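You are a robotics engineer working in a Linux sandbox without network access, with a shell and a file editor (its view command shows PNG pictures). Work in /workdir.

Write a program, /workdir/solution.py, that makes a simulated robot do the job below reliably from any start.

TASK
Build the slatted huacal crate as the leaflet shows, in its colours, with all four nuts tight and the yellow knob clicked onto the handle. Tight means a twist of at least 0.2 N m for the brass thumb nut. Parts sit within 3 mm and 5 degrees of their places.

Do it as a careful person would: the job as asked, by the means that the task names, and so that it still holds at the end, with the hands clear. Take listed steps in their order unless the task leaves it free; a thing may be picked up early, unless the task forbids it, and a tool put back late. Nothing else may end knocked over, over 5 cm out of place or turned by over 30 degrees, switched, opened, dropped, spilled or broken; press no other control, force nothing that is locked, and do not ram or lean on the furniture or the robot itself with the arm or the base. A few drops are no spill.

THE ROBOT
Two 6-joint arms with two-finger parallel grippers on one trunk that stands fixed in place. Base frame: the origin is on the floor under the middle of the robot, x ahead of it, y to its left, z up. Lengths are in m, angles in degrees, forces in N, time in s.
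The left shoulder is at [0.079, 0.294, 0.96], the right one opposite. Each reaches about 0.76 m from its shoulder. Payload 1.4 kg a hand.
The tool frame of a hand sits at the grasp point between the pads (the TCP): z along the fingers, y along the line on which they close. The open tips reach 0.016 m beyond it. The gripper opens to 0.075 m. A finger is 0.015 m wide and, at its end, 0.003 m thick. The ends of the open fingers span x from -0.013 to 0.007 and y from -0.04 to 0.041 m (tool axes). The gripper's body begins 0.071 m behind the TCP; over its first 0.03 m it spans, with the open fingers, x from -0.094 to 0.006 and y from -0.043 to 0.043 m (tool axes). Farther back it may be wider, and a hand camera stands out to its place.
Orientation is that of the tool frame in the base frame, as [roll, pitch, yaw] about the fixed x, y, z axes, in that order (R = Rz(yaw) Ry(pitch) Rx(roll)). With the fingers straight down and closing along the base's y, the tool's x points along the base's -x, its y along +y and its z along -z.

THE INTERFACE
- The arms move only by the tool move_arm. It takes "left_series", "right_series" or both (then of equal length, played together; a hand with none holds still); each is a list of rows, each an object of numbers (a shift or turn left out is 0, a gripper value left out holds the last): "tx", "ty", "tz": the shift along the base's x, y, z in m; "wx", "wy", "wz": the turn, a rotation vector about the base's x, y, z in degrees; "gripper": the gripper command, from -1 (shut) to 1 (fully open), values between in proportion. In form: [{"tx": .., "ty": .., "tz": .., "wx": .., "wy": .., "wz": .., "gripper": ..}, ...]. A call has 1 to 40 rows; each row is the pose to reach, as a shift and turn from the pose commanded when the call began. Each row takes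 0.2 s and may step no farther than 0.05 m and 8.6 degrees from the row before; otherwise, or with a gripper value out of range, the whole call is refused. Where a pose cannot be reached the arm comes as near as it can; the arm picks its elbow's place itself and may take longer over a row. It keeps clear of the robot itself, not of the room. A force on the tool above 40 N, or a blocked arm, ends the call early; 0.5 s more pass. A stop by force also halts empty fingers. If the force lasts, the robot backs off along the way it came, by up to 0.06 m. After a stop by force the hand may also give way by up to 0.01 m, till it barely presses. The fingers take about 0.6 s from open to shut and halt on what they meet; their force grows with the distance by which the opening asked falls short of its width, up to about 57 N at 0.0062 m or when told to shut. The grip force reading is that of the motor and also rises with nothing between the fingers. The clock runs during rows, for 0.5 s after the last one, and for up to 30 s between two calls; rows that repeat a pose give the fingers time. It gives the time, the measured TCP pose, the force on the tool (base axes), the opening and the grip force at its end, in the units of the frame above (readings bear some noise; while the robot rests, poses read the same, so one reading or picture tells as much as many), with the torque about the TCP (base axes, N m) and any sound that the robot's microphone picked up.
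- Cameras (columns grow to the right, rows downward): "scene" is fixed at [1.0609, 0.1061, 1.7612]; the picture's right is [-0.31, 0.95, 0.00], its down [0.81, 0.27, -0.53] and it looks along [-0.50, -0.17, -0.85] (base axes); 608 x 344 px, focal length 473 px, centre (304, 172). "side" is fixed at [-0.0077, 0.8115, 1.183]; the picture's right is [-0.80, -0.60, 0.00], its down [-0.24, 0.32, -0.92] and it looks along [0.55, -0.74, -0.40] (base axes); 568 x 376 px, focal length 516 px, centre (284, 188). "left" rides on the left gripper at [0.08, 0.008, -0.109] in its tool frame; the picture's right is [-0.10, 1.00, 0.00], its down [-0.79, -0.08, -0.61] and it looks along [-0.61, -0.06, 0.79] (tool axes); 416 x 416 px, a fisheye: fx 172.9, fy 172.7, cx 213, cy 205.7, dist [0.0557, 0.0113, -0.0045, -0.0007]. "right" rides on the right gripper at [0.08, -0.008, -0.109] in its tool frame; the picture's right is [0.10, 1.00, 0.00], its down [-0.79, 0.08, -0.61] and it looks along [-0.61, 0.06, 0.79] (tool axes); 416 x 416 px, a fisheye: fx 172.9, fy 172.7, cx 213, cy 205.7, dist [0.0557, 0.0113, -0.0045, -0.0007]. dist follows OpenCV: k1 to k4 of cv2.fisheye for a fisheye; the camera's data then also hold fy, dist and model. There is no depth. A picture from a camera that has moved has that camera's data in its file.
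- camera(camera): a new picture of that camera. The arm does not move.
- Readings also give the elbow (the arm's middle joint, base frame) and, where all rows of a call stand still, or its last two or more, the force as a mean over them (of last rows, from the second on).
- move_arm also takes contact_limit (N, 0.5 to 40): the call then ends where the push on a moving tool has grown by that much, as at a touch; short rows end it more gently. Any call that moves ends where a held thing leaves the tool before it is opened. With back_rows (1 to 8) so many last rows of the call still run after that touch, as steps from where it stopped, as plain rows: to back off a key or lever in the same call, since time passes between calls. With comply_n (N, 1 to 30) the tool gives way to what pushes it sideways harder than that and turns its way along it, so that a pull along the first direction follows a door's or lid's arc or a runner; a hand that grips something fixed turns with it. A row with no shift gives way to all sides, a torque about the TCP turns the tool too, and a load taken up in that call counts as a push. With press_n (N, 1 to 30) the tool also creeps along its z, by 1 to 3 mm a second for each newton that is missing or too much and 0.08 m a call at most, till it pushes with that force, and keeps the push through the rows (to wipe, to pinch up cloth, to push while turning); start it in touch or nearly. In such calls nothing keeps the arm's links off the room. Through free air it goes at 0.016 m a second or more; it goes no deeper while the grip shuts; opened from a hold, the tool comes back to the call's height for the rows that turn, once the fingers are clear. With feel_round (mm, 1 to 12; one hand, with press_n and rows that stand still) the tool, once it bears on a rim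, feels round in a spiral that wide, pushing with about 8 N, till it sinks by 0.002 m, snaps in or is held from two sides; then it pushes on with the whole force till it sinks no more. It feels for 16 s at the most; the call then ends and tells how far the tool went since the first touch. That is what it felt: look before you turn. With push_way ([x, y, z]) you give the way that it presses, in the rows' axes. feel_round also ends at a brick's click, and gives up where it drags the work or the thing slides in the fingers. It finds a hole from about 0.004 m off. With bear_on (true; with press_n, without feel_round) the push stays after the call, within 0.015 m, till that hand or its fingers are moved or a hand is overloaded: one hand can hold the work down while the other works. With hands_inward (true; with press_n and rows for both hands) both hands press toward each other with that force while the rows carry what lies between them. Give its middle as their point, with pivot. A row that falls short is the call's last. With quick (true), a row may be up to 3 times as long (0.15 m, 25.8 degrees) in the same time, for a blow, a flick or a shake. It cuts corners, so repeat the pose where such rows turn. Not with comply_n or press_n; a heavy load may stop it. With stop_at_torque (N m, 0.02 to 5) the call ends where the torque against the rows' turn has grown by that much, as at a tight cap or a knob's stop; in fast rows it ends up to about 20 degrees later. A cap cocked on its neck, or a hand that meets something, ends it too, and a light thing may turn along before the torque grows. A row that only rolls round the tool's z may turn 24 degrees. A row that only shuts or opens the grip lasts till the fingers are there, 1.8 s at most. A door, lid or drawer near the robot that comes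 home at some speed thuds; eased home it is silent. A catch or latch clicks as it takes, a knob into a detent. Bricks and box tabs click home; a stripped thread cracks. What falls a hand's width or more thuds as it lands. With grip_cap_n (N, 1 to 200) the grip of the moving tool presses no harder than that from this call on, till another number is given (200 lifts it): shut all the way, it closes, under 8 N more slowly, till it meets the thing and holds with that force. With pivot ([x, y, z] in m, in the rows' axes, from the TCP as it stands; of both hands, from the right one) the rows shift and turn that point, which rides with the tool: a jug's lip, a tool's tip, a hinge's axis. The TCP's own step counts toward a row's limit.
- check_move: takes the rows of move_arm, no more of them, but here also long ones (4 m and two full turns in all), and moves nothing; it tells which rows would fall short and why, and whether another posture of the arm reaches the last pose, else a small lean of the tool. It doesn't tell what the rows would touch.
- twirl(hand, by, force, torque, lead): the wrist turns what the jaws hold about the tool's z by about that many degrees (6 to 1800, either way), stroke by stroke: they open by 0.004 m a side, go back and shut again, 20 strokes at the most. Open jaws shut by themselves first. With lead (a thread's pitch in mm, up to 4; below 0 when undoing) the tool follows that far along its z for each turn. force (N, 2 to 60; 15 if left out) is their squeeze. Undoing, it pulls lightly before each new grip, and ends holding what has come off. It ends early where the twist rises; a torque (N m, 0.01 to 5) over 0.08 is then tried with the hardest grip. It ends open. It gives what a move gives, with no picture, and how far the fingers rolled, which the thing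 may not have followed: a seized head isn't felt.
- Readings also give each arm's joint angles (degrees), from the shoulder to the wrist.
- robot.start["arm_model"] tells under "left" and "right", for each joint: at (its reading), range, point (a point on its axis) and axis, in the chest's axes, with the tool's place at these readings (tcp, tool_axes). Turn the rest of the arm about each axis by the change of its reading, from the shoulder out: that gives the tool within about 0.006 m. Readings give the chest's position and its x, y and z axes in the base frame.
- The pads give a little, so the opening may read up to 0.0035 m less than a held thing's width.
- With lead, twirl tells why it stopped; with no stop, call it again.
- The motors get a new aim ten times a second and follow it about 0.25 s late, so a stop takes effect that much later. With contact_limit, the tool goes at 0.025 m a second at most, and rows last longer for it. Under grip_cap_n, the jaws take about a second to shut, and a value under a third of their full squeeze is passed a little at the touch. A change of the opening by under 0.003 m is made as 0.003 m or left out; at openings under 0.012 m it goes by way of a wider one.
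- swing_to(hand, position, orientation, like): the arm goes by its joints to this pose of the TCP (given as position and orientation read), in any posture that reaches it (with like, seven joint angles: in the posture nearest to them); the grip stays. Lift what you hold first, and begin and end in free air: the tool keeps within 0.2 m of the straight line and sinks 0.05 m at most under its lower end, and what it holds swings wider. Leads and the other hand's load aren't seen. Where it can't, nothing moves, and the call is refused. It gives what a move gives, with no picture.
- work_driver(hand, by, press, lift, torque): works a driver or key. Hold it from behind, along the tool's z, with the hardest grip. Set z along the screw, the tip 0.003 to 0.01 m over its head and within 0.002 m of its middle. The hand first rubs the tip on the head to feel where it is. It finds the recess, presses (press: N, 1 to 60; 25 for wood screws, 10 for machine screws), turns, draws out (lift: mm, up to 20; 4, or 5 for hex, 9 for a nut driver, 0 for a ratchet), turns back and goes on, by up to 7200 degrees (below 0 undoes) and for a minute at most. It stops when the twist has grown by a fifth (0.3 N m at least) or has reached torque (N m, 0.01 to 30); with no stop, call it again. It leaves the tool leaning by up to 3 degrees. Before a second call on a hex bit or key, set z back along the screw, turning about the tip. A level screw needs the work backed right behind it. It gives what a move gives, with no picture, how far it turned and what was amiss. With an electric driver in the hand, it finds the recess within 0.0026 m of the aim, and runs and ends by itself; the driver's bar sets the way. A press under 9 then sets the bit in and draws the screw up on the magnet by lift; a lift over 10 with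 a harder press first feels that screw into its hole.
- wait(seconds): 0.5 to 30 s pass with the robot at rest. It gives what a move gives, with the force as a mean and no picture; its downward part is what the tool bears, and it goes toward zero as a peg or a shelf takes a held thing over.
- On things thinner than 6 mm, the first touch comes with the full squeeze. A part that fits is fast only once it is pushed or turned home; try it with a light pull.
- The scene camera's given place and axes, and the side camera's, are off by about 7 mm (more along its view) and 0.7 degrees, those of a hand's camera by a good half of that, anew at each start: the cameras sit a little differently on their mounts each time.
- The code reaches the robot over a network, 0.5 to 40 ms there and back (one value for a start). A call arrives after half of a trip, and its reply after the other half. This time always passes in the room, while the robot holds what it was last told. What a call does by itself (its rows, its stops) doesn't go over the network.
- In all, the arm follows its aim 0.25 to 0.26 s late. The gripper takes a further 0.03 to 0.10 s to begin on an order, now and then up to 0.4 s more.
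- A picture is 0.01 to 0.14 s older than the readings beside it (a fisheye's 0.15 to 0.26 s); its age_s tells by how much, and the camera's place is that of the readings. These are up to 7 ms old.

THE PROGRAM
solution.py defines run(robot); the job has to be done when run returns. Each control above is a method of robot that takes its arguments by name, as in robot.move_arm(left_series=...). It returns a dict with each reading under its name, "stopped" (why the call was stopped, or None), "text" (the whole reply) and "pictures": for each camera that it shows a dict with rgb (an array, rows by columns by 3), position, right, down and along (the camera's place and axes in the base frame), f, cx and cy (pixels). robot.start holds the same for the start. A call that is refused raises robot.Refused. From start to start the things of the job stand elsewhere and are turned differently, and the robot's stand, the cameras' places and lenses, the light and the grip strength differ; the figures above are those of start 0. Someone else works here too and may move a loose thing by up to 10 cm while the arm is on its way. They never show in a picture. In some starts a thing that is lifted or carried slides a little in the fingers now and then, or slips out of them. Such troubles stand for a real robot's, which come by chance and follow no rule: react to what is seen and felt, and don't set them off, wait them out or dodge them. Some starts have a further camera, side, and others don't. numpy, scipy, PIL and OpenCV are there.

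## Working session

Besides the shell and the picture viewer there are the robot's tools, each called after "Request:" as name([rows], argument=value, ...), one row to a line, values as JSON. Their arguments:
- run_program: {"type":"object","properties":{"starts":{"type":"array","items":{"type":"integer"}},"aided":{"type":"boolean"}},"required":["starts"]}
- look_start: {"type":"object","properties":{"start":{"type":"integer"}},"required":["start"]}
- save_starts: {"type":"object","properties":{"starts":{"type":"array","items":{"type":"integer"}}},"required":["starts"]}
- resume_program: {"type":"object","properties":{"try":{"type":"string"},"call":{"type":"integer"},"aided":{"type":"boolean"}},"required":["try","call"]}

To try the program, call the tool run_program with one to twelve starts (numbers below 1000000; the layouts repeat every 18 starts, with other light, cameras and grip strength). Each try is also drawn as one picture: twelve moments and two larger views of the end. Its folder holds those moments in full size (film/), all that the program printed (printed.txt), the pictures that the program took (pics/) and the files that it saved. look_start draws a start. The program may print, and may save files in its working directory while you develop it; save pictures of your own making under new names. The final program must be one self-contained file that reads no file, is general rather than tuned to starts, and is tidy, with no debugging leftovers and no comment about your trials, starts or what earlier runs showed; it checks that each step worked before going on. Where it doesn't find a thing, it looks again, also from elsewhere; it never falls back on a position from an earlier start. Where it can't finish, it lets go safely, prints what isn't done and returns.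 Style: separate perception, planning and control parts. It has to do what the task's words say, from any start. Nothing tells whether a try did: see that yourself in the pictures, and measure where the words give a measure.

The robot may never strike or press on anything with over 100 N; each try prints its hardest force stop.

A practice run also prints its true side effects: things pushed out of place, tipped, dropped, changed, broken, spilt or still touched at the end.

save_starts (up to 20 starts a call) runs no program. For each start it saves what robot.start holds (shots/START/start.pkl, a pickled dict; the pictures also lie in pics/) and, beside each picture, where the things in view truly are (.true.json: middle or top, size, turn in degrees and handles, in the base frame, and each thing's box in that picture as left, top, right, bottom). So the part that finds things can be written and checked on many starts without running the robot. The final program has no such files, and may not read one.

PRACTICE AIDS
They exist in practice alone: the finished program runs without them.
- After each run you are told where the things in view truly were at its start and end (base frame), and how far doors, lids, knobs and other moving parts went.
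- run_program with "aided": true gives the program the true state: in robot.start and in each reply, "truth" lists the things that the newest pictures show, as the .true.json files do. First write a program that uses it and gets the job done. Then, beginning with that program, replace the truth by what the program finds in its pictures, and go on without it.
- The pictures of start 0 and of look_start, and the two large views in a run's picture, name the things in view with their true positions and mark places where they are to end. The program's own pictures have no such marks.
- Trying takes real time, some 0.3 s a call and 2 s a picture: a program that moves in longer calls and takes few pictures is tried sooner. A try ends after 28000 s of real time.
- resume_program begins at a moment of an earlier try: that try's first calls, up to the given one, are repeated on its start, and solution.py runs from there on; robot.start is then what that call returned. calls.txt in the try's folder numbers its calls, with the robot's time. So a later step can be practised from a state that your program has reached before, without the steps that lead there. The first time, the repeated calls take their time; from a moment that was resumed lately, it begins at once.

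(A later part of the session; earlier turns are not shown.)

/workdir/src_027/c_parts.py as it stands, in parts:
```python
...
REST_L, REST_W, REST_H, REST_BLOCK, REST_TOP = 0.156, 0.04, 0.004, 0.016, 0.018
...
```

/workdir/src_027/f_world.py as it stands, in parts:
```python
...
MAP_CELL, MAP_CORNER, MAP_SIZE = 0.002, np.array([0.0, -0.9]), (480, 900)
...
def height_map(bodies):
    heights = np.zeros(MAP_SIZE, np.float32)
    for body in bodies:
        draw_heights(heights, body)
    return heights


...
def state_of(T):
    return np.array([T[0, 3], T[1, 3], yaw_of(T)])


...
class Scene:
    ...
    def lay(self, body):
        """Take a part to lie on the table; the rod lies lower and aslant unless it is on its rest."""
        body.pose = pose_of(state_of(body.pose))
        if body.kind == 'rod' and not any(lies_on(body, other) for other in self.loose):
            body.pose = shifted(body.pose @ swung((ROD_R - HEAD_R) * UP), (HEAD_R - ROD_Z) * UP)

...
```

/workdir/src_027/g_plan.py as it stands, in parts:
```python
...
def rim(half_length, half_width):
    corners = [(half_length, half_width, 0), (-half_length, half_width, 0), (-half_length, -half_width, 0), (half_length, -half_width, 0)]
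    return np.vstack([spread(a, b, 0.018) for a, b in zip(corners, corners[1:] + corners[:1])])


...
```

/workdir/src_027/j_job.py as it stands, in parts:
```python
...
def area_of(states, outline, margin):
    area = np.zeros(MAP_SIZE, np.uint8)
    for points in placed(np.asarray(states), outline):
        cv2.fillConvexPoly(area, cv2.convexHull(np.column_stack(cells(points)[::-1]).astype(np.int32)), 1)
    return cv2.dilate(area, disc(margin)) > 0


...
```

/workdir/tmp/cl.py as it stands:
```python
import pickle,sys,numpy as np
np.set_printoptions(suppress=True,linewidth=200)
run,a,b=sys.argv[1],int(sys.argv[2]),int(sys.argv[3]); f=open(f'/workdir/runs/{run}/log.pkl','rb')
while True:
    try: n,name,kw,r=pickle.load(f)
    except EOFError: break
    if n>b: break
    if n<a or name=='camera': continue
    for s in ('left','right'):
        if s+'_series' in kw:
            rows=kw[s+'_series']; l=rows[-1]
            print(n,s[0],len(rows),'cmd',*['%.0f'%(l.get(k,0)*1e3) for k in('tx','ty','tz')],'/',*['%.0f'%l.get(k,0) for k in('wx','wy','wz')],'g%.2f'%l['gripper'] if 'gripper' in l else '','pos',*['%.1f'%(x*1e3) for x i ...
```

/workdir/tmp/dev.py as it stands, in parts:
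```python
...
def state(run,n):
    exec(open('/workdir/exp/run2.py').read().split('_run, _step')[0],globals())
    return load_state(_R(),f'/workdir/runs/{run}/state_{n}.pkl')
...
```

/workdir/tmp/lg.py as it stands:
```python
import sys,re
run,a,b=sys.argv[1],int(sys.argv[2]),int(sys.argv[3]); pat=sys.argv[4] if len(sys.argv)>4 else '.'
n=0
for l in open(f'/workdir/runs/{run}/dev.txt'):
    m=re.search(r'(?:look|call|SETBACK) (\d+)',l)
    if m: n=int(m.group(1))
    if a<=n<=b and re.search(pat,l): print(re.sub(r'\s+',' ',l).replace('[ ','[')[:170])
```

```bash
cd /workdir; python tmp/lg.py 027_start47 735 860 | cut -c1-170 | head -70; python tmp/cl.py 027_start47 750 772 | cut -c1-200; ls runs/027_start47/film | head -30; cat tmp/w3.py
```

```text
 look 735 [0.4 -0.4 0.2] 0.22 *flo253/546 
 load 145/171 145/171 [0. 0.6 -0.6] [-0. 0. 0.] 
 over [-6.9 2.7 10.8 -6.8 6.9 13. ] 
 look 738 [-0. 0.4 -0.2] 0.23 *flo240/518 
 load 143/171 143/171 [0. -0.4 -0.4] [0. 0. 0.] 
 over [-2.8 -2.2 8.2 -2.8 -2.2 10. ] 
 look 740 [0. 0.4 -0. ] 0.19 *flo246/528 
 load 141/171 141/171 [-0. -0.1 -0.1] [0. -0. 0.] 
 over [0.5 -0.3 3.7 0.5 -0.9 3.1] 
 look 743 [0. -0.1 0.1] 0.2 *flo245/520 
 load 142/171 142/171 [-0. -0. -0.] [-0. 0. -0.] 
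 over [0.5 -0.6 0.9 0.5 -1.1 1. ] 
 look 746 [-0. -0.2 0.1] 0.21 *flo230/524 
 load 142/171 142/171 [0. -0. -0.] [-0. 0. -0.] 
 over [0.1 -0.4 0.6 0.1 -0.3 0.6] 
 peck [0. 0.] [-0.1 -0.7 -8.8 -0.1 -0.7 -8.4] [-0.2 -1.2 0.4] 
 down 0 [-13.3 -13.3] [1. 0. 0.] 
 led 0.0 [1. -0.3 0.7 1. -0.4 0.7] 
 look 752 [-0.1 1. -0.4] 0.06 *flo285/602 
== step call 752 cpu 87 t 1091.0 
pick left nut [0.379 0.399 0.74 ] grasp 0.0 18.0 True t 969.8 
 look 756 [0.5 -0.1 0.6] 0.05 flo112/261 *nut31/55 
 look 758 [0. -0.1 0.1] 0.03 flo95/205 *nut26/54 
 at [0.3 -0.5 0.1] 
 width 0.0251 0.026 
nut left [0.095 0.062 0.114] 53 t 1110.5 
SETBACK 768 the left arm was stopped: stopped in row 13 (left hand): the held thing left the tool; the commanded pose is now the measured one 
 lost nut 
== step call 770 cpu 88 t 1115.8 
pick left nut [0.413 0.308 0.74 ] grasp 0.0 18.0 True t 1115.8 
 look 772 [0. -0.4 -0.2] 0.02 flo109/298 *nut23/54 
 look 774 [-0.1 -0.2 0.2] 0.02 flo104/260 *nut24/54 
 at [-1.4 0.7 -0.6] 
 width 0.0257 0.026 
nut left [0.095 0.062 0.114] 53 t 1130.2 
 look 787 [-0.1 0.1 -0.4] 0.41 *flo336/904 
 load 12/14 12/14 [-0.6 -0.1 0. ] [-0. -0. 0.] 
 over [-5. -3.3 16.2] 
 look 790 [0. -0.3 0.2] 0.49 *flo320/834 
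 load 11/14 11/14 [0.1 0.1 0. ] [-0. -0. -0.] 
 over [0.5 -1.5 4.4] 
 look 793 [0.1 -0.4 0.2] 0.42 *flo314/827 
 load 10/14 10/14 [0.1 0. 0. ] [-0. -0. 0.] 
 over [0.4 0.8 -0.2] 
 look 796 [0. -0.3 0.1] 0.51 *flo313/822 
 load 9/14 9/14 [-0.1 -0. 0. ] [-0. 0. -0.] 
 over [0. -0.1 -0.8] 
 peck [0. 5.] [0.6 4.2 0.7] [-1.8 0.6 4.7] 
 look 803 [0. -0.1 0. ] 0.49 *flo317/844 
 load 10/14 10/14 [-0.2 -0. 0. ] [0. -0. 0.] 
 peck [0. 0.] [-0.6 -0.4 -5. ] [-1.3 -0.6 3.2] 
 turned [-1.7 1.6 6.9] [-2.6 2.4 2.2] [-0.24 -0.18 -0.01] 
== step call 811 cpu 92 t 1173.8 
run down left [0.095 0.062 0.114] 
 look 815 [0. -0.2 -0.1] 0.43 *flo362/871 
 look 818 [0. -0.4 0.4] 0.41 *flo339/854 
 look 823 [0.2 -0.7 0.1] 0.57 *flo302/793 
 stroke 216 w 0.0261 [-3.1 0.6 -0.1] [-0.06 -0.08 0.04] [386.3 30.9 94.2] 1202.7 
 look 831 [0. 0.4 -0.2] 0.48 *flo300/802 
 stroke 216 w 0.0244 [-0.6 0.5 0.6] [-0.03 -0.02 0.06] [386.1 30.6 93.8] 1218.7 
 look 840 [-0.1 0.1 -0.2] 0.37 *flo290/810 
 stroke 216 w 0.0246 [0. -1.6 -0.5] [0.02 0.03 0.09] [385.6 31.1 93.6] 1235.1 
 look 849 [0.2 -0.6 0.3] 0.41 *flo268/784 
 stroke 216 w 0.0254 [-0.8 -0.6 0.8] [-0.09 -0.06 0.04] [387.2 31.2 94.2] 1251.3 
 look 858 [0.1 -0.2 0.3] 0.32 *flo267/791 
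 stroke 215 w 0.0261 [-1.4 0.7 0.3] [0. -0.04 0.07] [387.6 30. 94. ] 1264.8 
750 r 1 cmd 0 0 0 / 0 0 0 g0.17 pos 370.2 130.1 904.3 yaw -85.3 F -0 0 -0 T -0.04 0.03 0.03 w 43.9 
751 r 3 cmd -1 -1 42 / 0 0 -0  pos 372.0 131.8 949.1 yaw -84.8 F -0 -2 -0 T 0.02 0.01 -0.02 w 43.9 
753 r 20 cmd -74 -558 27 / -17 23 -110  pos 296.9 -427.7 974.3 yaw 163.3 F 2 -0 2 T 0.02 0.01 0.03 w 43.9 
754 r 2 cmd -32 -14 -3 / -0 2 -8  pos 265.9 -440.6 970.9 yaw 155.6 F 0 0 -0 T -0.01 -0.01 0.02 w 43.9 
755 l 7 cmd 106 -37 -169 / 3 -10 -25 g0.12 pos 361.3 403.4 803.8 yaw 179.7 F 0 -0 0 T -0.01 0.02 0.0 w 42.0 
757 l 3 cmd 7 -3 -27 / -0 -0 -0  pos 367.4 400.6 777.5 yaw 179.3 F 0 1 -1 T 0.0 0.02 -0.02 w 42.0 
759 l 2 cmd 1 0 -3 / 0 0 0  pos 368.1 399.9 774.9 yaw 179.2 F 0 0 0 T -0.01 0.0 -0.01 w 42.0 
760 l 2 cmd 1 1 -0 / 0 -0 0  pos 368.0 400.4 774.9 yaw 179.3 F -1 -0 -0 T -0.03 0.03 0.04 w 42.0 
761 l 2 cmd 1 0 -0 / 0 -0 0  pos 369.3 400.0 773.0 yaw 179.5 F 2 1 -1 T -0.05 0.06 0.02 w 42.0 
762 l 4 cmd 2 1 -15 / 0 -0 -0  pos 372.0 400.8 758.9 yaw 179.5 F -0 1 0 T -0.02 0.02 0.0 w 42.0 
763 l 2 cmd 0 0 -2 / 0 0 -0  pos 371.6 400.6 756.1 yaw 179.5 F -0 0 1 T 0.01 0.01 0.0 w 42.0 
764 l 1 cmd 0 0 0 / 0 0 0 g-1.00 pos 371.9 400.7 756.0 yaw 179.5 F -1 -0 -0 T 0.01 0.0 -0.04 w 25.1 
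765 l 2 cmd 0 0 0 / 0 0 0  pos 371.9 400.7 755.9 yaw 179.5 F -1 -0 0 T 0.02 -0.02 0.01 w 25.1 
766 l 4 cmd 0 -0 16 / 0 0 0  pos 370.3 399.8 767.3 yaw 179.6 F 0 -0 -1 T -0.02 0.01 0.0 w 25.1 
767 l 3 cmd -5 -0 28 / -0 0 0  pos 364.4 397.8 794.8 yaw 179.5 F -1 -1 -1 T 0.0 -0.05 0.01 w 25.1 
768 l 19 cmd -58 -280 106 / 2 2 65  pos 348.2 218.1 890.7 yaw -142.7 F -2 0 0 T -0.07 -0.01 -0.03 w 0.0 stopped in row 13 (left hand): the held thing left the tool; the comma
769 l 1 cmd 0 0 0 / 0 0 0 g-0.52 pos 348.3 217.9 890.8 yaw -142.7 F 1 -1 0 T 0.03 -0.02 0.02 w 17.9 
770 l 4 cmd -3 -3 45 / -0 -0 -0  pos 344.9 216.7 932.6 yaw -142.7 F -1 0 -0 T -0.02 -0.05 0.05 w 17.9 
771 l 6 cmd 54 95 -133 / 2 -10 -38 g0.12 pos 399.4 310.1 804.0 yaw 179.3 F 0 -0 0 T 0.0 0.03 -0.01 w 42.0 
00_0s.png
01_68s.png
02_125s.png
03_199s.png
04_309s.png
05_488s.png
06_788s.png
07_974s.png
08_1203s.png
09_1482s.png
10_1826s.png
11_2129s.png
exec(open('/workdir/tmp/dev.py').read())
def pics(run,ns):
    out={}; f=open(f'/workdir/runs/{run}/log.pkl','rb')
    while len(out)<len(ns):
        n,name,kw,r=pickle.load(f)
        if n in ns: out[n]=cv2.imdecode(list(r['pictures'].values())[0]['png'],1)
    return [out[n] for n in ns]
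if __name__=='__main__':
    run=sys.argv[1]; s=float(sys.argv[2]); box=[int(x) for x in sys.argv[3].split(',')]; ns=[int(x) for x in sys.argv[5:]]
    ims=[]
    for n,im in zip(ns,pics(run,ns)):
        im=cv2.resize(im[box[1]:box[3],box[0]:box[2],::-1],None,fx=s,fy=s,interpolation=cv2.INTER_CUBIC); cv2.putText(im,str(n),(3,14),0,.5,(0,255,255),1); ims.append(im)
    mont(ims,'/workdir/tmp/a.png',int(sys.argv[4]),1)
```

View /workdir/runs/027_start47/film.png

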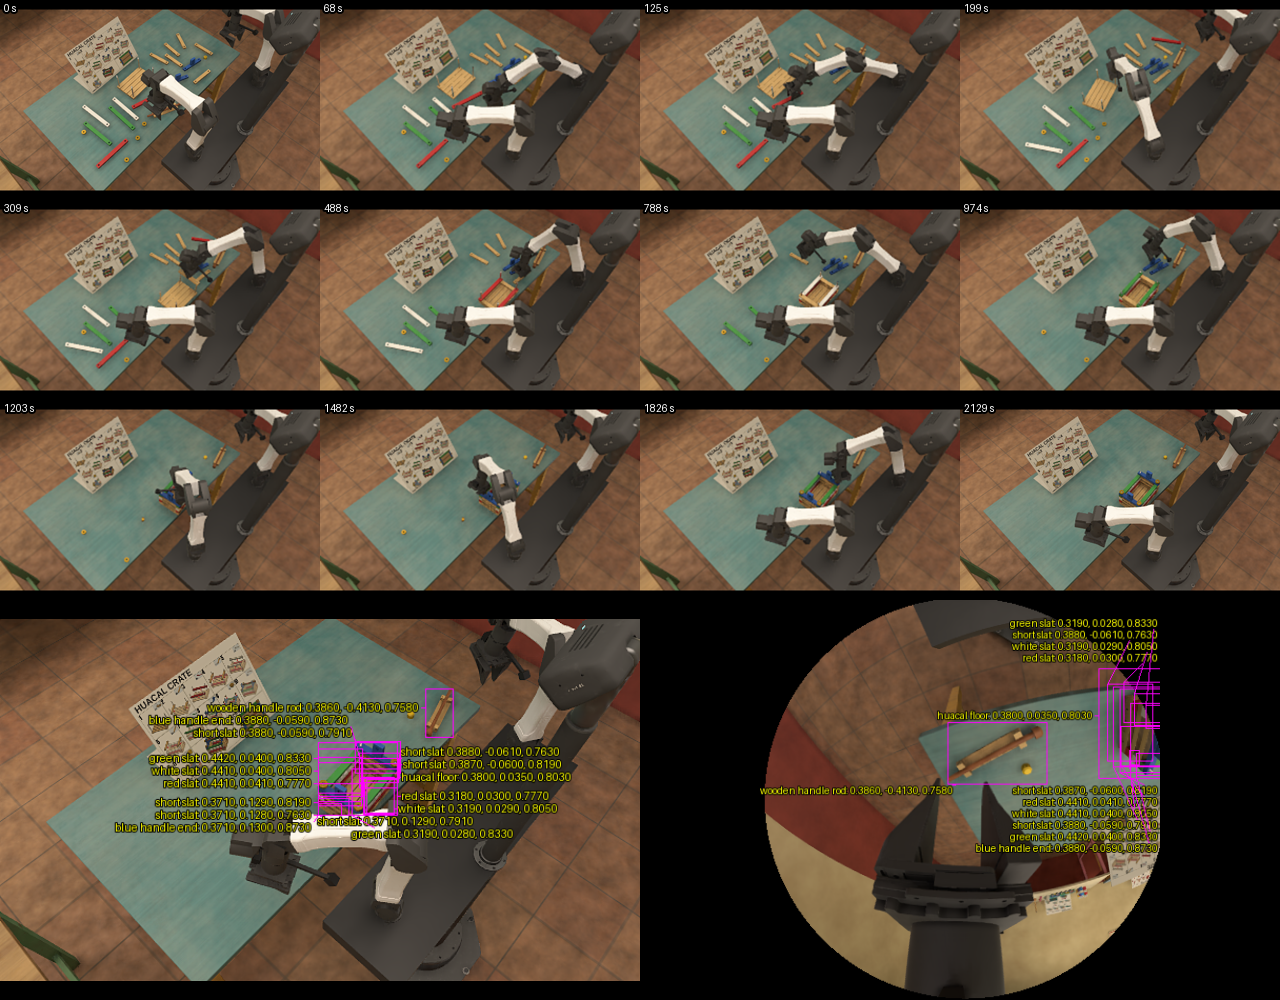

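```bash
cd /workdir; python tmp/w3.py 027_start47 2.2 120,100,300,280 3 772 774 1349 1354 1356 1366; cat src/c_parts.py | sed -n 1,170p
```

```text
# --------------------------------------------------------------------------------------
# The parts of the kit
# --------------------------------------------------------------------------------------

COLOUR = {'table': (105, 138, 130), 'wood': (213, 188, 129), 'red': (198, 73, 71), 'white': (246, 254, 242),
          'green': (88, 170, 92), 'blue': (55, 92, 154), 'steel': (120, 125, 115), 'thread': (190, 195, 195),
          'brass': (140, 118, 38), 'yellow': (210, 190, 45), 'rod': (144, 103, 69)}

TABLE_Z = 0.74
SLAT_W, SLAT_H = 0.022, 0.014
POST_X, POST_Y, POST_R, POST_TOP, THREAD = 0.095, 0.062, 0.004, 0.127, 0.013
HOLE_R, SLAT_END = 0.0047, 0.013
DECK_TOP, DECK_H, DECK_RIM, PLANK_GAP = 0.016, 0.008, 0.011, 0.002
LUG_W, LUG_T, LUG_TOP, EYE_Z, EYE_R = 0.034, 0.014, 0.066, 0.05, 0.0068
NUT_R, NUT_H, NUT_HEAD, NUT_COLLAR_R, NUT_BORE = 0.013, 0.013, 0.008, 0.007, 0.004
PITCH, NUT_TRAVEL = 0.00125, 0.007
KNOB_R, KNOB_H, KNOB_CAP_R, KNOB_CAP_H = 0.0118, 0.0145, 0.009, 0.003
ROD_R, ROD_L, HEAD_R, HEAD_L, ROD_Z = 0.006, 0.232, 0.012, 0.016, 0.0173
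ROD_TIP, ROD_END = np.array([(ROD_L / 2, 0, ROD_Z), (-ROD_L / 2, 0, ROD_Z)])
REST_L, REST_W, REST_H, REST_BLOCK, REST_TOP = 0.156, 0.04, 0.004, 0.016, 0.018

KIT = {'floor': 1, 'short': 6, 'red': 2, 'white': 2, 'green': 2, 'blue': 2, 'nut': 4, 'rod': 1, 'knob': 1, 'rest': 1}
LAYERS = ('short', 'red', 'short', 'white', 'short', 'green', 'blue')
ROUND = ('nut', 'knob')
EYE_HEIGHT, LUG_FACE = DECK_TOP + (len(LAYERS) - 1) * SLAT_H + EYE_Z, POST_X + LUG_T / 2
EDGE, HOLE, GROOVE = 0, 1, 2


class Shape:
    """Solids that hide things, and the points on their edges that a camera can follow."""

    def __init__(self):
        self.boxes, self.cylinders, self.holes, self._edges = [], [], [], []

    def line(self, a, b, faces, kind=EDGE, spacing=0.005):
        a, b = np.asarray(a, float), np.asarray(b, float)
        n = max(1, round(float(norm(b - a)) / spacing))
        for t in (np.arange(n) + 0.5) / n:
            self._edges.append([*(a + t * (b - a)), *unit(b - a), *faces[0], *faces[1], kind])

    def circle(self, centre, axis, radius, kind, count):
        axis = np.asarray(axis, float)
        u = np.roll(np.abs(axis), 1)
        v = np.cross(axis, u)
        for a in (np.arange(count) + 0.5) * 2 * math.pi / count:
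            out = u * math.cos(a) + v * math.sin(a)
            self._edges.append([*(centre + radius * out), *np.cross(out, axis), *axis,
                                *(axis if kind == HOLE else out), kind])

    def box(self, centre, size, colour, edges=True):
        centre, half, e = np.asarray(centre, float), np.asarray(size) / 2, np.eye(3)
        self.boxes.append((centre, half, COLOUR[colour]))
        for i, j, k in ((0, 1, 2), (1, 2, 0), (2, 0, 1)) if edges else ():
            for sj, sk in ((1, 1), (1, -1), (-1, 1), (-1, -1)):
                middle = centre + sj * half[j] * e[j] + sk * half[k] * e[k]
                self.line(middle - half[i] * e[i], middle + half[i] * e[i], (sj * e[j], sk * e[k]))

    def cylinder(self, centre, axis, radius, length, colour, rims=(1, -1), spacing=0.005):
        centre, axis = np.asarray(centre, float), np.asarray(axis, float)
        self.cylinders.append((centre, axis, radius, length / 2, COLOUR[colour], max(2, round(length / spacing))))
        for end in rims:
            self.circle(centre + end * axis * length / 2, end * axis, radius, EDGE, 12 if radius < 0.007 else 24)

    def hole(self, centre, axis, radius):
        self.holes.append((np.asarray(centre, float), np.asarray(axis, float), radius))
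        self.circle(np.asarray(centre, float), axis, radius, HOLE, 16)

    def done(self):
        self.edges = np.array(self._edges)
        self.radius = norm(self.edges[:, :3], axis=1).max()
        return self

    def joined(self, other, T):
        """This shape and another one that is set square to it."""
        s, R = Shape(), np.rint(T[:3, :3])
        s.boxes = self.boxes + [(apply(T, c), np.abs(R) @ half, paint) for c, half, paint in other.boxes]
        s.cylinders = self.cylinders + [(apply(T, c), R @ axis, *more) for c, axis, *more in other.cylinders]
        s.holes = self.holes + [(apply(T, c), R @ axis, radius) for c, axis, radius in other.holes]
        s._edges = self._edges + [[*apply(T, e[:3]), *(e[3:12].reshape(3, 3) @ R.T).ravel(), e[12]] for e in other.edges]
        return s.done()


def slat_shape(half_span, colour, lug=False):
    s = Shape()
    s.box((0, 0, SLAT_H / 2), (2 * (half_span + SLAT_END), SLAT_W, SLAT_H), colour)
    for end in (1, -1):
        s.hole((end * half_span, 0, SLAT_H), UP, HOLE_R)
    if lug:
        s.box((0, 0, (SLAT_H + LUG_TOP) / 2), (LUG_W, LUG_T, LUG_TOP - SLAT_H), colour)
        for face in (1, -1):
            s.hole((0, face * LUG_T / 2, EYE_Z), (0, face, 0), EYE_R)
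    return s.done()


def floor_shape():
    s = Shape()
    length, width = 2 * (POST_X + DECK_RIM), 2 * (POST_Y + DECK_RIM)
    s.box((0, 0, DECK_TOP - DECK_H / 2), (length, width, DECK_H), 'wood')
    for k in (-1.5, -0.5, 0.5, 1.5):
        y = k * (width + PLANK_GAP) / 5
        s.line((-length / 2, y, DECK_TOP), (length / 2, y, DECK_TOP), (UP, UP), GROOVE, 0.008)
    shaft = POST_TOP - THREAD - DECK_TOP
    for x in (POST_X, -POST_X):
        for y in (POST_Y, -POST_Y):
            s.cylinder((x, y, DECK_TOP + shaft / 2), UP, POST_R, shaft, 'steel', ())
            s.cylinder((x, y, POST_TOP - THREAD / 2), UP, POST_R, THREAD, 'thread', (), 0.003)
    return s.done()


def nut_shape():
    s = Shape()
    s.cylinder((0, 0, NUT_H - NUT_HEAD / 2), UP, NUT_R, NUT_HEAD, 'brass')
    s.cylinder((0, 0, (NUT_H - NUT_HEAD) / 2), UP, NUT_COLLAR_R, NUT_H - NUT_HEAD, 'brass', ())
    s.hole((0, 0, NUT_H), UP, NUT_BORE)
    return s.done()


def knob_shape():
    s = Shape()
    s.cylinder((0, 0, KNOB_H / 2), UP, KNOB_R, KNOB_H, 'yellow')
    s.cylinder((0, 0, KNOB_H + KNOB_CAP_H / 2), UP, KNOB_CAP_R, KNOB_CAP_H, 'yellow', ())
    return s.done()


def rod_shape():
    """Along x, the tip ahead."""
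    s = Shape()
    s.cylinder((HEAD_L / 2, 0, ROD_Z), (1, 0, 0), ROD_R, ROD_L - HEAD_L, 'rod', (1,))
    s.cylinder(((HEAD_L - ROD_L) / 2, 0, ROD_Z), (1, 0, 0), HEAD_R, HEAD_L, 'rod', spacing=0.003)
    return s.done()


def rest_shape():
    s = Shape()
    s.box((0, 0, REST_H / 2), (REST_L, REST_W, REST_H), 'wood')
    cheek = REST_W / 2 - ROD_R - 0.001
    for x in (1, -1):
        for y in (1, -1):
            s.box((x * (REST_L - REST_BLOCK) / 2, y * (REST_W - cheek) / 2, (REST_H + REST_TOP) / 2),
                  (REST_BLOCK, cheek, REST_TOP - REST_H), 'wood')
    return s.done()


def kit_shapes():
    shapes = {colour: slat_shape(POST_X, colour) for colour in ('red', 'white', 'green')}
    shapes.update(short=slat_shape(POST_Y, 'wood'), blue=slat_shape(POST_Y, 'blue', True), floor=floor_shape(),
                  nut=nut_shape(), knob=knob_shape(), rod=rod_shape(), rest=rest_shape())
    return shapes


SHAPES = kit_shapes()


def leads(kind):
    """The points of a part that go ahead when it is fitted, and axes whose z points back along its way."""
    if kind == 'rod':
        return ROD_TIP[None], rot_y(-math.pi / 2)
    return np.array([centre * (1, 1, 0) for centre, axis, _ in SHAPES[kind].holes if axis[2]] or [np.zeros(3)]), np.eye(3)


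def swung(shift):
    """The change of the rod's pose that shifts its tip so, while its head only follows lengthwise."""
    return pose(ROD_END + shift * (1, 0, 0), rot(np.cross((1, 0, 0), shift) / ROD_L)) @ pose(-ROD_END)


def lead_offsets(body, goal):
    """How far a part's leading points are from where they'd be at a pose: two ways across its way, and back along it."""
    points, axes = leads(body.kind)
    return (apply(inv(goal) @ body.pose, points) - points) @ axes
```

View /workdir/tmp/a.png

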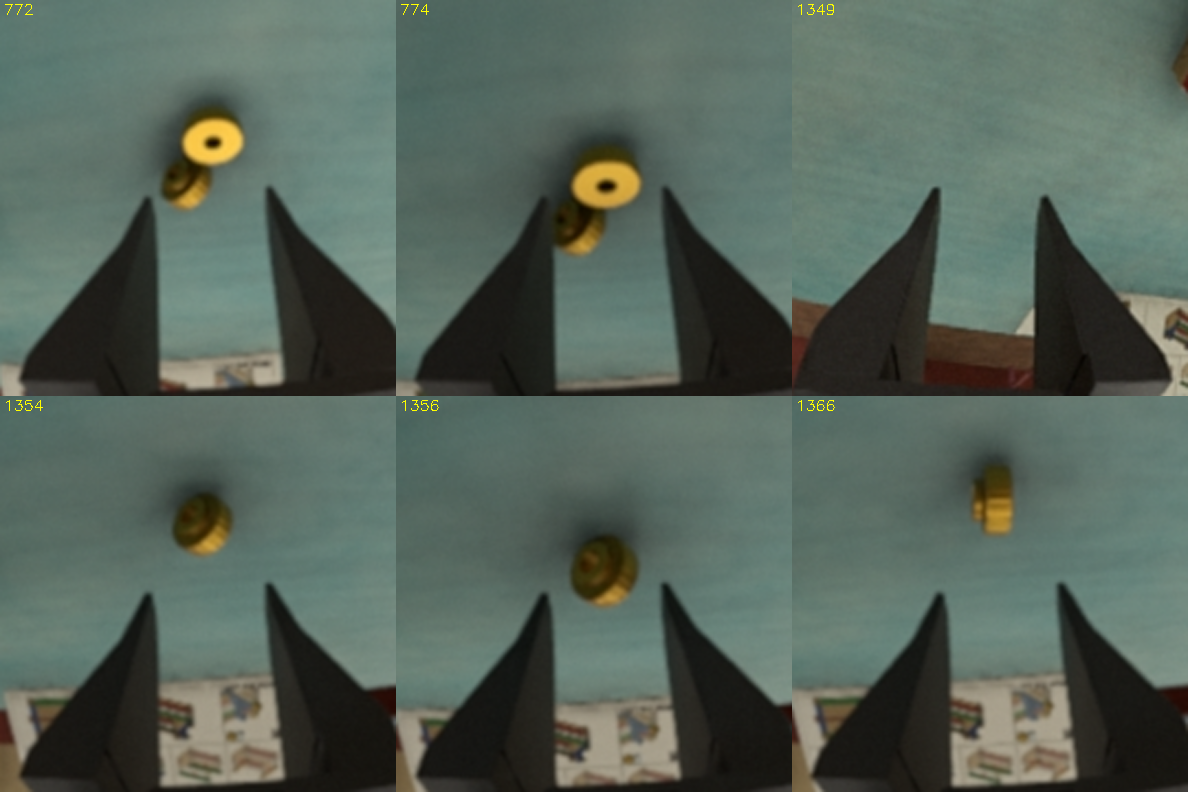

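```bash
cd /workdir; cat tmp/rep027.txt; tail -22 runs/027_start48/dev.txt | cut -c1-160; grep -n "rest" runs/027_start48/dev.txt | head; cat tmp/lay.py | head -30; cat > tmp/t1.py <<'E'
exec(open('/workdir/tmp/dev.py').read())
exec(open('/workdir/tmp/lay.py').read().split("if __name__")[0].split('\n',1)[1])
J=state('027_start48',max(int(f.split('_')[-1][:-4]) for f in glob.glob('/workdir/runs/027_start48/state_*')))
sc=J.scene; print(state_of(sc.crate.pose),[(b.kind,state_of(b.pose)) for b in sc.loose],state_of(J.rest_home))
res=area_of([state_of(J.rest_home)],rim(REST_L/2,REST_W/2),.055)
im=np.zeros(MAP_SIZE+(3,),np.uint8); im[sc.table]=(90,90,60); im[sc.clutter]=(0,0,255); im[res]=(200,100,0); im[height_map(sc.bodies)>0]=(0,200,200)
cv2.imwrite('/workdir/tmp/a.png',im[::-1,::-1])
E
python tmp/t1.py
```

```text
done 36
    look 1560 [-0.1  1.   0.1] 0.3  *flo309/696
      load 6/12 6/12 [-0. -0.  0.] [-0.  0. -0.]
    over [ 1.  -0.7  0.4]
    look 1562 [0.1 0.9 0.1] 0.32  *flo323/701
      load 6/12 6/12 [-0.  0. -0.] [-0. -0. -0.]
    over [-0.2  0.1 -0.9]
    peck [0. 0.] [-0.9  0.4 -9.5] [-0.2  0.2  1. ]
    look 1564 [0.2 1.2 0.1] 0.42  *flo309/699
      load 7/12 7/12 [-0.  0.  0.] [-0.  0.  0.]
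      seen [-0.8  0.9 -9.2]
    press 0.0 [-0.7  4.9  2.5] [-1.  -6.4  4.1] [0. 0. 0.] [0. 0. 0.]  None
    press 1.1 [1.7 9.7 3.6] [-1.5 -8.9  4.3] [ 0.  -0.6  0.2] [-0.1 -0.6 -0.2]  snap
    eased 1.1 [0.9 1.1 0.3] [-0.2 -1.5  3.8]
== step call 1571 cpu 164 t 2452.8
SETBACK 1571 the crate cannot be moved aside
== step call 1573 cpu 164 t 2455.4
SETBACK 1573 the crate cannot be moved aside
== step call 1575 cpu 164 t 2458.1
SETBACK 1575 the crate cannot be moved aside
== step call 1576 cpu 164 t 2459.5
SETBACK 1576 the crate cannot be moved aside
== end call 1580
2:pick right rest [ 0.425 -0.004  0.74 ] grasp -0.07 18.0 True t 33.3
7:put right rest [ 0.62 -0.22  0.74] -15.0
exec(open('/workdir/tmp/dev.py').read())
def plan_img(bodies,S=420,extra=None):
    im=np.full((int(.68*S),int(1.44*S),3),235,np.uint8)
    px=lambda p:np.rint(np.c_[(.72-np.atleast_2d(p)[:,1])*S,(.84-np.atleast_2d(p)[:,0])*S]).astype(np.int32)
    for y in(.3,-.3):
        for r in(.455,.585): cv2.circle(im,tuple(px([.06,y])[0]),int(r*S),(200,200,200),1)
    for b in bodies:
        for c,h,col in b.shape.boxes:
            q=px(apply(b.pose,c+h*np.array([[1,1,0],[1,-1,0],[-1,-1,0],[-1,1,0]]))); cv2.fillPoly(im,[q],col[::-1]); cv2.polylines(im,[q],1,(0,0,0),1)
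        for c,ax,r,h,col,_ in b.shape.cylinders:
            a=px(apply(b.pose,[c-ax*h,c+ax*h])); cv2.line(im,tuple(a[0]),tuple(a[1]),col[::-1],max(1,int(2*r*S)))
    if extra: extra(im,px)
    return im
if __name__=='__main__':
    ims=[]
    for s in range(18):
        B=truth_bodies(s); B.insert(0,Body('rest',[b for b in B if b.kind=='rod'][0].pose))
        im=plan_img(B); cv2.putText(im,'%d (%d)'%(s,len(B)),(3,14),0,.5,(0,0,0),1); ims.append(im)
    mont(ims,'/workdir/tmp/a.png',3,1)
[0.365 0.003 1.512] [('rest', array([ 0.619, -0.22 , -0.258]))] [ 0.425 -0.004  1.486]
```

```bash
cd /workdir; cat src/e_detect.py; sed -n 1,400p src/d_vision.py | grep -n "^def \|^class \|    def "
```

```text
# --------------------------------------------------------------------------------------
# Perception: finding parts by their colours
# --------------------------------------------------------------------------------------

# A typical colour, and the spread of log(R/G), log(B/G) and log(brightness) about it.
TINT = {'table': ((98, 128, 121), (0.07, 0.05, 0.3)), 'wood': ((208, 184, 124), (0.06, 0.08, 0.19)),
        'red': ((198, 76, 73), (0.24, 0.1, 0.24)), 'white': ((236, 246, 236), (0.06, 0.06, 0.16)),
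        'green': ((84, 166, 92), (0.13, 0.15, 0.24)), 'blue': ((37, 64, 106), (0.12, 0.14, 0.45)),
        'rod': ((126, 88, 58), (0.09, 0.1, 0.28)), 'yellow': ((152, 131, 46), (0.1, 0.25, 0.45))}
CELL = 0.003


@functools.lru_cache(1)
def tint_shares(view):
    """For each tint, how far each pixel belongs to it."""
    def features(rgb):
        c = np.log(rgb + np.float32(8))
        return c[..., 0] - c[..., 1], c[..., 2] - c[..., 1], np.log(rgb.sum(-1) / 3 + 1)

    seen, likeness = features(view.rgb), {}
    for name, (colour, spreads) in TINT.items():
        plain, bright = (features(np.minimum(np.float32(colour) * k, view.ceiling)) for k in (1.0, 1.25))
        lows, highs = np.minimum(plain, bright), np.maximum(plain, bright)
        highs[2] = plain[2]
        likeness[name] = np.exp(-0.5 * sum(((f - np.clip(f, low, high)) / np.float32(spread)) ** 2
                                           for f, low, high, spread in zip(seen, lows, highs, spreads)))
    total = sum(likeness.values()) + np.float32(0.004)
    return {name: value / total for name, value in likeness.items()}


def grid(xs, ys):
    return [(x, y) for x in xs for y in ys]


def stencil(kind):
    """A lying part's tint and height, points that should show that tint, and points around that should not."""
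    if kind == 'floor':
        x, y = POST_X + DECK_RIM, POST_Y + DECK_RIM
        inside = grid(np.linspace(0.01 - x, x - 0.01, 8), np.linspace(0.01 - y, y - 0.01, 5))
        outside = grid(np.linspace(-x, x, 8), (y + 0.012, -y - 0.012)) + grid((x + 0.012, -x - 0.012), np.linspace(-y, y, 6))
        return 'wood', DECK_TOP, inside, outside
    if kind in ROUND:
        ring = np.array([(math.cos(a), math.sin(a)) for a in np.arange(10) * math.pi / 5])
        return 'yellow', NUT_H, 0.008 * ring, 0.024 * ring
    if kind == 'rod':
        end = ROD_L / 2 - 0.007
        inside = grid(np.linspace(-end, end, 14), (0,)) + grid((-end,), (0.007, -0.007))
        outside = grid(np.linspace(0.03 - end, end - 0.04, 6), (0.016, -0.016)) + grid((end, end - 0.01), (0.011, -0.011))
        return 'rod', ROD_Z + 0.002, inside, outside + grid((end + 0.018, -end - 0.022), (0, 0))
    if kind == 'rest':
        end = REST_L / 2 - 0.008
        outside = grid(np.linspace(-end, end, 6), (0.03, -0.03)) + grid((end + 0.022, -end - 0.022), (0.014, -0.014))
        return 'wood', 0.008, grid(np.linspace(-end, end, 10), (0.014, -0.014)), outside
    half = POST_Y if kind in ('short', 'blue') else POST_X
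    inside = grid(np.linspace(0.01 - half, half - 0.01, 10), (0.004, -0.004)) + grid((half + 0.007, -half - 0.007), (0.005, -0.005))
    sides = (half, half - 0.015, 0.015 - half, -half) if kind == 'blue' else np.linspace(-half, half, 6)
    outside = grid(sides, (0.021, -0.021)) + grid((half + 0.024, -half - 0.024), (0.005, 0, -0.005))
    return 'wood' if kind == 'short' else kind, SLAT_H, inside, outside


def sightings(view, kind, reach, least=0.45):
    """Rough poses, best first, at which the picture looks like a part of this kind on the table."""
    tint, height, inside, outside = stencil(kind)
    xs, ys = (a[np.abs(a - c) < reach + 0.13]
              for a, c in zip((np.arange(0.05, 0.98, CELL), np.arange(-0.92, 0.92, CELL)), view.pose[:2, 3]))
    x, y = np.meshgrid(xs, ys, indexing='ij')
    uv = view.pixels(np.stack([x, y, np.full(x.shape, TABLE_Z + height)], -1))
    seen = view.sees(uv).astype(np.float32)
    share = view.sample(uv, tint_shares(view)[tint]) * seen
    near = np.hypot(x - view.pose[0, 3], y - view.pose[1, 3]) < reach
    size, stride = (25, 3) if kind == 'floor' else (11, 2) if kind == 'rest' else (5, 1)
    chosen = near & (cv2.blur(share, (size, size)) > (0.3 if kind in ('rod', 'rest') else 0.45))
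    centres = np.argwhere(chosen)
    centres = centres[(centres % stride == 0).all(1) & (centres.sum(1) % 2 == 0)]
    if not len(centres):
        return []
    pad = 50
    share, unseen = np.pad(share, pad), np.pad(1 - seen, pad, constant_values=1)
    spoil, width = (1.2 * share + 0.4 * unseen).ravel(), share.shape[1]
    yaws = np.radians(np.arange(0, 1 if kind in ROUND else 360 if kind == 'rod' else 180, 5))
    places = (centres + pad) @ (width, 1)
    scores = np.zeros((len(yaws), len(centres)))
    for row, yaw in zip(scores, yaws):
        a, b = (np.rint(np.array(p) @ rot_z(yaw)[:2, :2].T / CELL).astype(int) @ (width, 1) for p in (inside, outside))
        row[:] = (share.ravel()[places + a[:, None]] + 0.3 * unseen.ravel()[places + a[:, None]]).mean(0)
        hopeful = row > least
        row[hopeful] -= spoil[places[hopeful] + b[:, None]].mean(0)
    best, found = scores.max(0), []
    room = (0.1, 0.1) if kind == 'floor' else (0.018, 0.018) if kind in ROUND else (0.06, 0.016)
    while best.max() > least and len(found) < KIT[kind] + 4:
        k = best.argmax()
        T = pose((xs[centres[k, 0]], ys[centres[k, 1]], TABLE_Z), rot_z(yaws[scores[:, k].argmax()]))
        found.append(T)
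        best[(np.abs((centres - centres[k]) * CELL @ T[:2, :2]) < room).all(1)] = 0
    return found


def looks_right(view, body, others):
    """Whether the body shows its own colour, its holes are dark and, lying loose, it has the table around it."""
    tint, height, inside, outside = stencil(body.kind)
    eye = view.pose[:3, 3]

    def visible(points, owner):
        uv = view.pixels(apply(body.pose, points))
        return uv[view.sees(uv) & (cast(eye, view.rays(uv), [body] + others)[3] == owner)]

    def level(points, z):
        return np.column_stack([points, np.full(len(points), z)])

    def mean(uv, image, default):
        return view.sample(uv, image).mean() if len(uv) else default

    shares, luma = tint_shares(view), view.rgb @ LUMA
    own = visible(level(inside, height), 0)
    if len(own) < 0.4 * len(inside) or mean(own, shares[tint], 0) < 0.5:
        return False
    if mean(visible(level(1.15 * np.array(outside), 0), -1), shares['table'], 1) < 0.35:
        return False
    holes = [centre for centre, axis, _ in body.shape.holes if axis[2]]
    if body.kind == 'knob':
        return mean(visible([(0, 0, KNOB_H + KNOB_CAP_H)], 0), luma, 0) > 0.93 * mean(own, luma, 0)
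    return not holes or mean(visible(holes, 0), luma, math.inf) < 0.88 * max(mean(own, luma, 0), 90 * (tint == 'blue'))


def overlap(a, b):
    """Whether two lying parts would take up the same room."""
    if {a.kind, b.kind} == {'rod', 'rest'}:
        return False
    for one, other in ((a, b), (b, a)):
        points = apply(inv(other.pose) @ one.pose, np.pad(stencil(one.kind)[2], ((0, 0), (0, 1))))
        if (np.abs(points[:, :2]) < np.abs(other.shape.edges[:, :2]).max(0)).all(1).mean() > 0.25:
            return True
    return False


def find(view, kinds, known=(), reach=0.42):
    """The parts of these kinds that lie on the table in this view, apart from the known ones."""
    rated = []
    for kind in kinds:
        for T in sightings(view, kind, reach):
            body = Body(kind, T).may_slide(0.008, 0.08)
            if not any(overlap(body, other) for other in known):
                matched, expected = fit(view, [body], reaches=(6, 3, 2, 1.5), others=known).agreement()
                if matched[0] > max(0.5 * expected[0], 12):
                    rated.append((matched[0] * (matched[0] / expected[0]) ** 2, body))
    found = []
    for _, body in sorted(rated, key=lambda pair: -pair[0]):
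        if not any(overlap(body, other) for other in found) and looks_right(view, body, found + list(known)):
            found.append(body)
    return found


def rough_slats(view):
    """The floor and the slats that a view clearly shows, free to follow its camera over the table."""
    found = []
    for kind in dict.fromkeys(('floor',) + LAYERS):
        for T in sightings(view, kind, 0.35, 0.6)[:KIT[kind]]:
            body = Body(kind, T).may_slide(0.05, 0.15)
            if not any(overlap(body, other) for other in found):
                found.append(body)
    return found


def hues(rgb):
    """The number of the table's or slats' colour that each colour is nearest to, whatever its brightness."""
    def chroma(c):
        c = np.log(np.asarray(c, np.float32) + 8)
        return c[..., ::2] - c[..., 1:2]

    known = chroma([TINT[name][0] for name in ('table', 'wood', 'red', 'white', 'green', 'blue')])
    return ((chroma(rgb)[..., None, :] - known) ** 2).sum(-1).argmin(-1)


def hue_scores(view, body, steps):
    """How well the body and the table round it show their colours if it has slid by each of these steps (x, y, yaw)."""
    eye, corners = view.pose[:3, 3], body.shape.edges[:, :3]
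    low, high = corners.min(0) - (0.025, 0.025, 0.01), corners.max(0) + (0.025, 0.025, 0)
    rays = unit(apply(body.pose, np.random.default_rng(0).uniform(low, high, (1200, 3))) - eye)
    depth, _, colour, _ = cast(eye, rays, [body])
    points = eye + depth[:, None] * rays - body.position
    near = norm(points[:, :2], axis=1) < body.shape.radius + 0.08
    points, expected = points[near], hues(colour[near])
    picture, scores = np.where(view.usable, hues(view.rgb), -1), []
    for part in np.array_split(steps, 1 + len(steps) // 400):
        xy = placed(part, points)
        uv = view.pixels(np.dstack([xy, np.broadcast_to(points[:, 2], xy.shape[:2])]) + body.position)
        column, row = np.moveaxis(np.clip(np.rint(uv).astype(int), 0, np.array(picture.shape[::-1]) - 1), -1, 0)
        seen = picture[row, column]
        scores.append(((seen == expected).sum(1) + 10) / ((seen >= 0).sum(1) + 30))
    return np.concatenate(scores)


def slide_steps(distance, count, angle, turns):
    shifts = np.linspace(-distance, distance, 2 * count + 1)
    return np.stack(np.meshgrid(shifts, shifts, np.linspace(-angle, angle, 2 * turns + 1)), -1).reshape(-1, 3)


def slid(T, step):
    return displaced(T, np.array([step[0], step[1], 0, 0, 0, step[2]]))


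def align_by_colour(view, body):
    """The edges of stacked slats all look alike, so their colours have to tell which one is which."""
    steps = slide_steps(0.012, 3, 0.04, 1)
    scores = hue_scores(view, body, steps)
    if scores.max() > scores[len(steps) // 2] + 0.025:
        log('      by colour', steps[scores.argmax()])  # dev
        body.pose = slid(body.pose, steps[scores.argmax()])


def relocate(view, body):
    """The pose, up to a hand's width and more from where it was, at which a body best shows its colours."""
    copy = Body(body.kind, body.pose, body.shape)
    for distance, angle, count in ((0.13, 0.45, 11), (0.03, 0.2, 5), (0.008, 0.06, 3)):
        steps = slide_steps(distance, count, angle, 3)
        copy.pose = slid(copy.pose, steps[(hue_scores(view, copy, steps) - 0.2 * norm(steps * (1, 1, 0.1), axis=1)).argmax()])
    return copy
9:class View:
12:    def __init__(self, picture):
28:    def _balance(self):
39:    def _bend(self, theta):
42:    def project(self, p):
49:    def pixels(self, points):
52:    def slopes(self, p):
57:    def rays(self, uv):
69:    def on_plane(self, uv, z):
73:    def sees(self, uv):
78:    def sample(self, uv, image=None):
87:class Body:
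90:    def __init__(self, kind, T, shape=None):
94:    def may_slide(self, distance, angle):
99:    def position(self):
103:def cast(origin, rays, bodies):
118:        def enter(hit, t, normal, side, paint):
150:def edge_points(body, eye):
170:class Edges:
173:    def __init__(self, view, bodies, others=()):
194:    def _keep(self, chosen):
199:    def _turned(self, vectors):
202:    def points(self):
205:    def _in_picture(self):
211:    def search(self, reach):
240:    def equations(self):
251:    def agreement(self, tolerance=1.0):
257:class Outline(Edges):
260:    def __init__(self, view, bodies, others=()):
265:def own_step(A, B):
270:def fit_views(views, shown, camera_spread, reaches, others=(), edge_type=Edges):
301:def fit(view, bodies, camera_doubt=(0, 0), reaches=(5, 3, 2, 1.5), others=(), edge_type=Edges):
317:def fingers(points, opening):
322:class Silhouette(Edges):
325:    def __init__(self, view, bodies, others=()):
333:def outlined(T, outlines):
341:def camera_mount(view, tool, opening):
348:def tip_shift(view, rod):
358:def hide_gripper(view, tool, opening):
```

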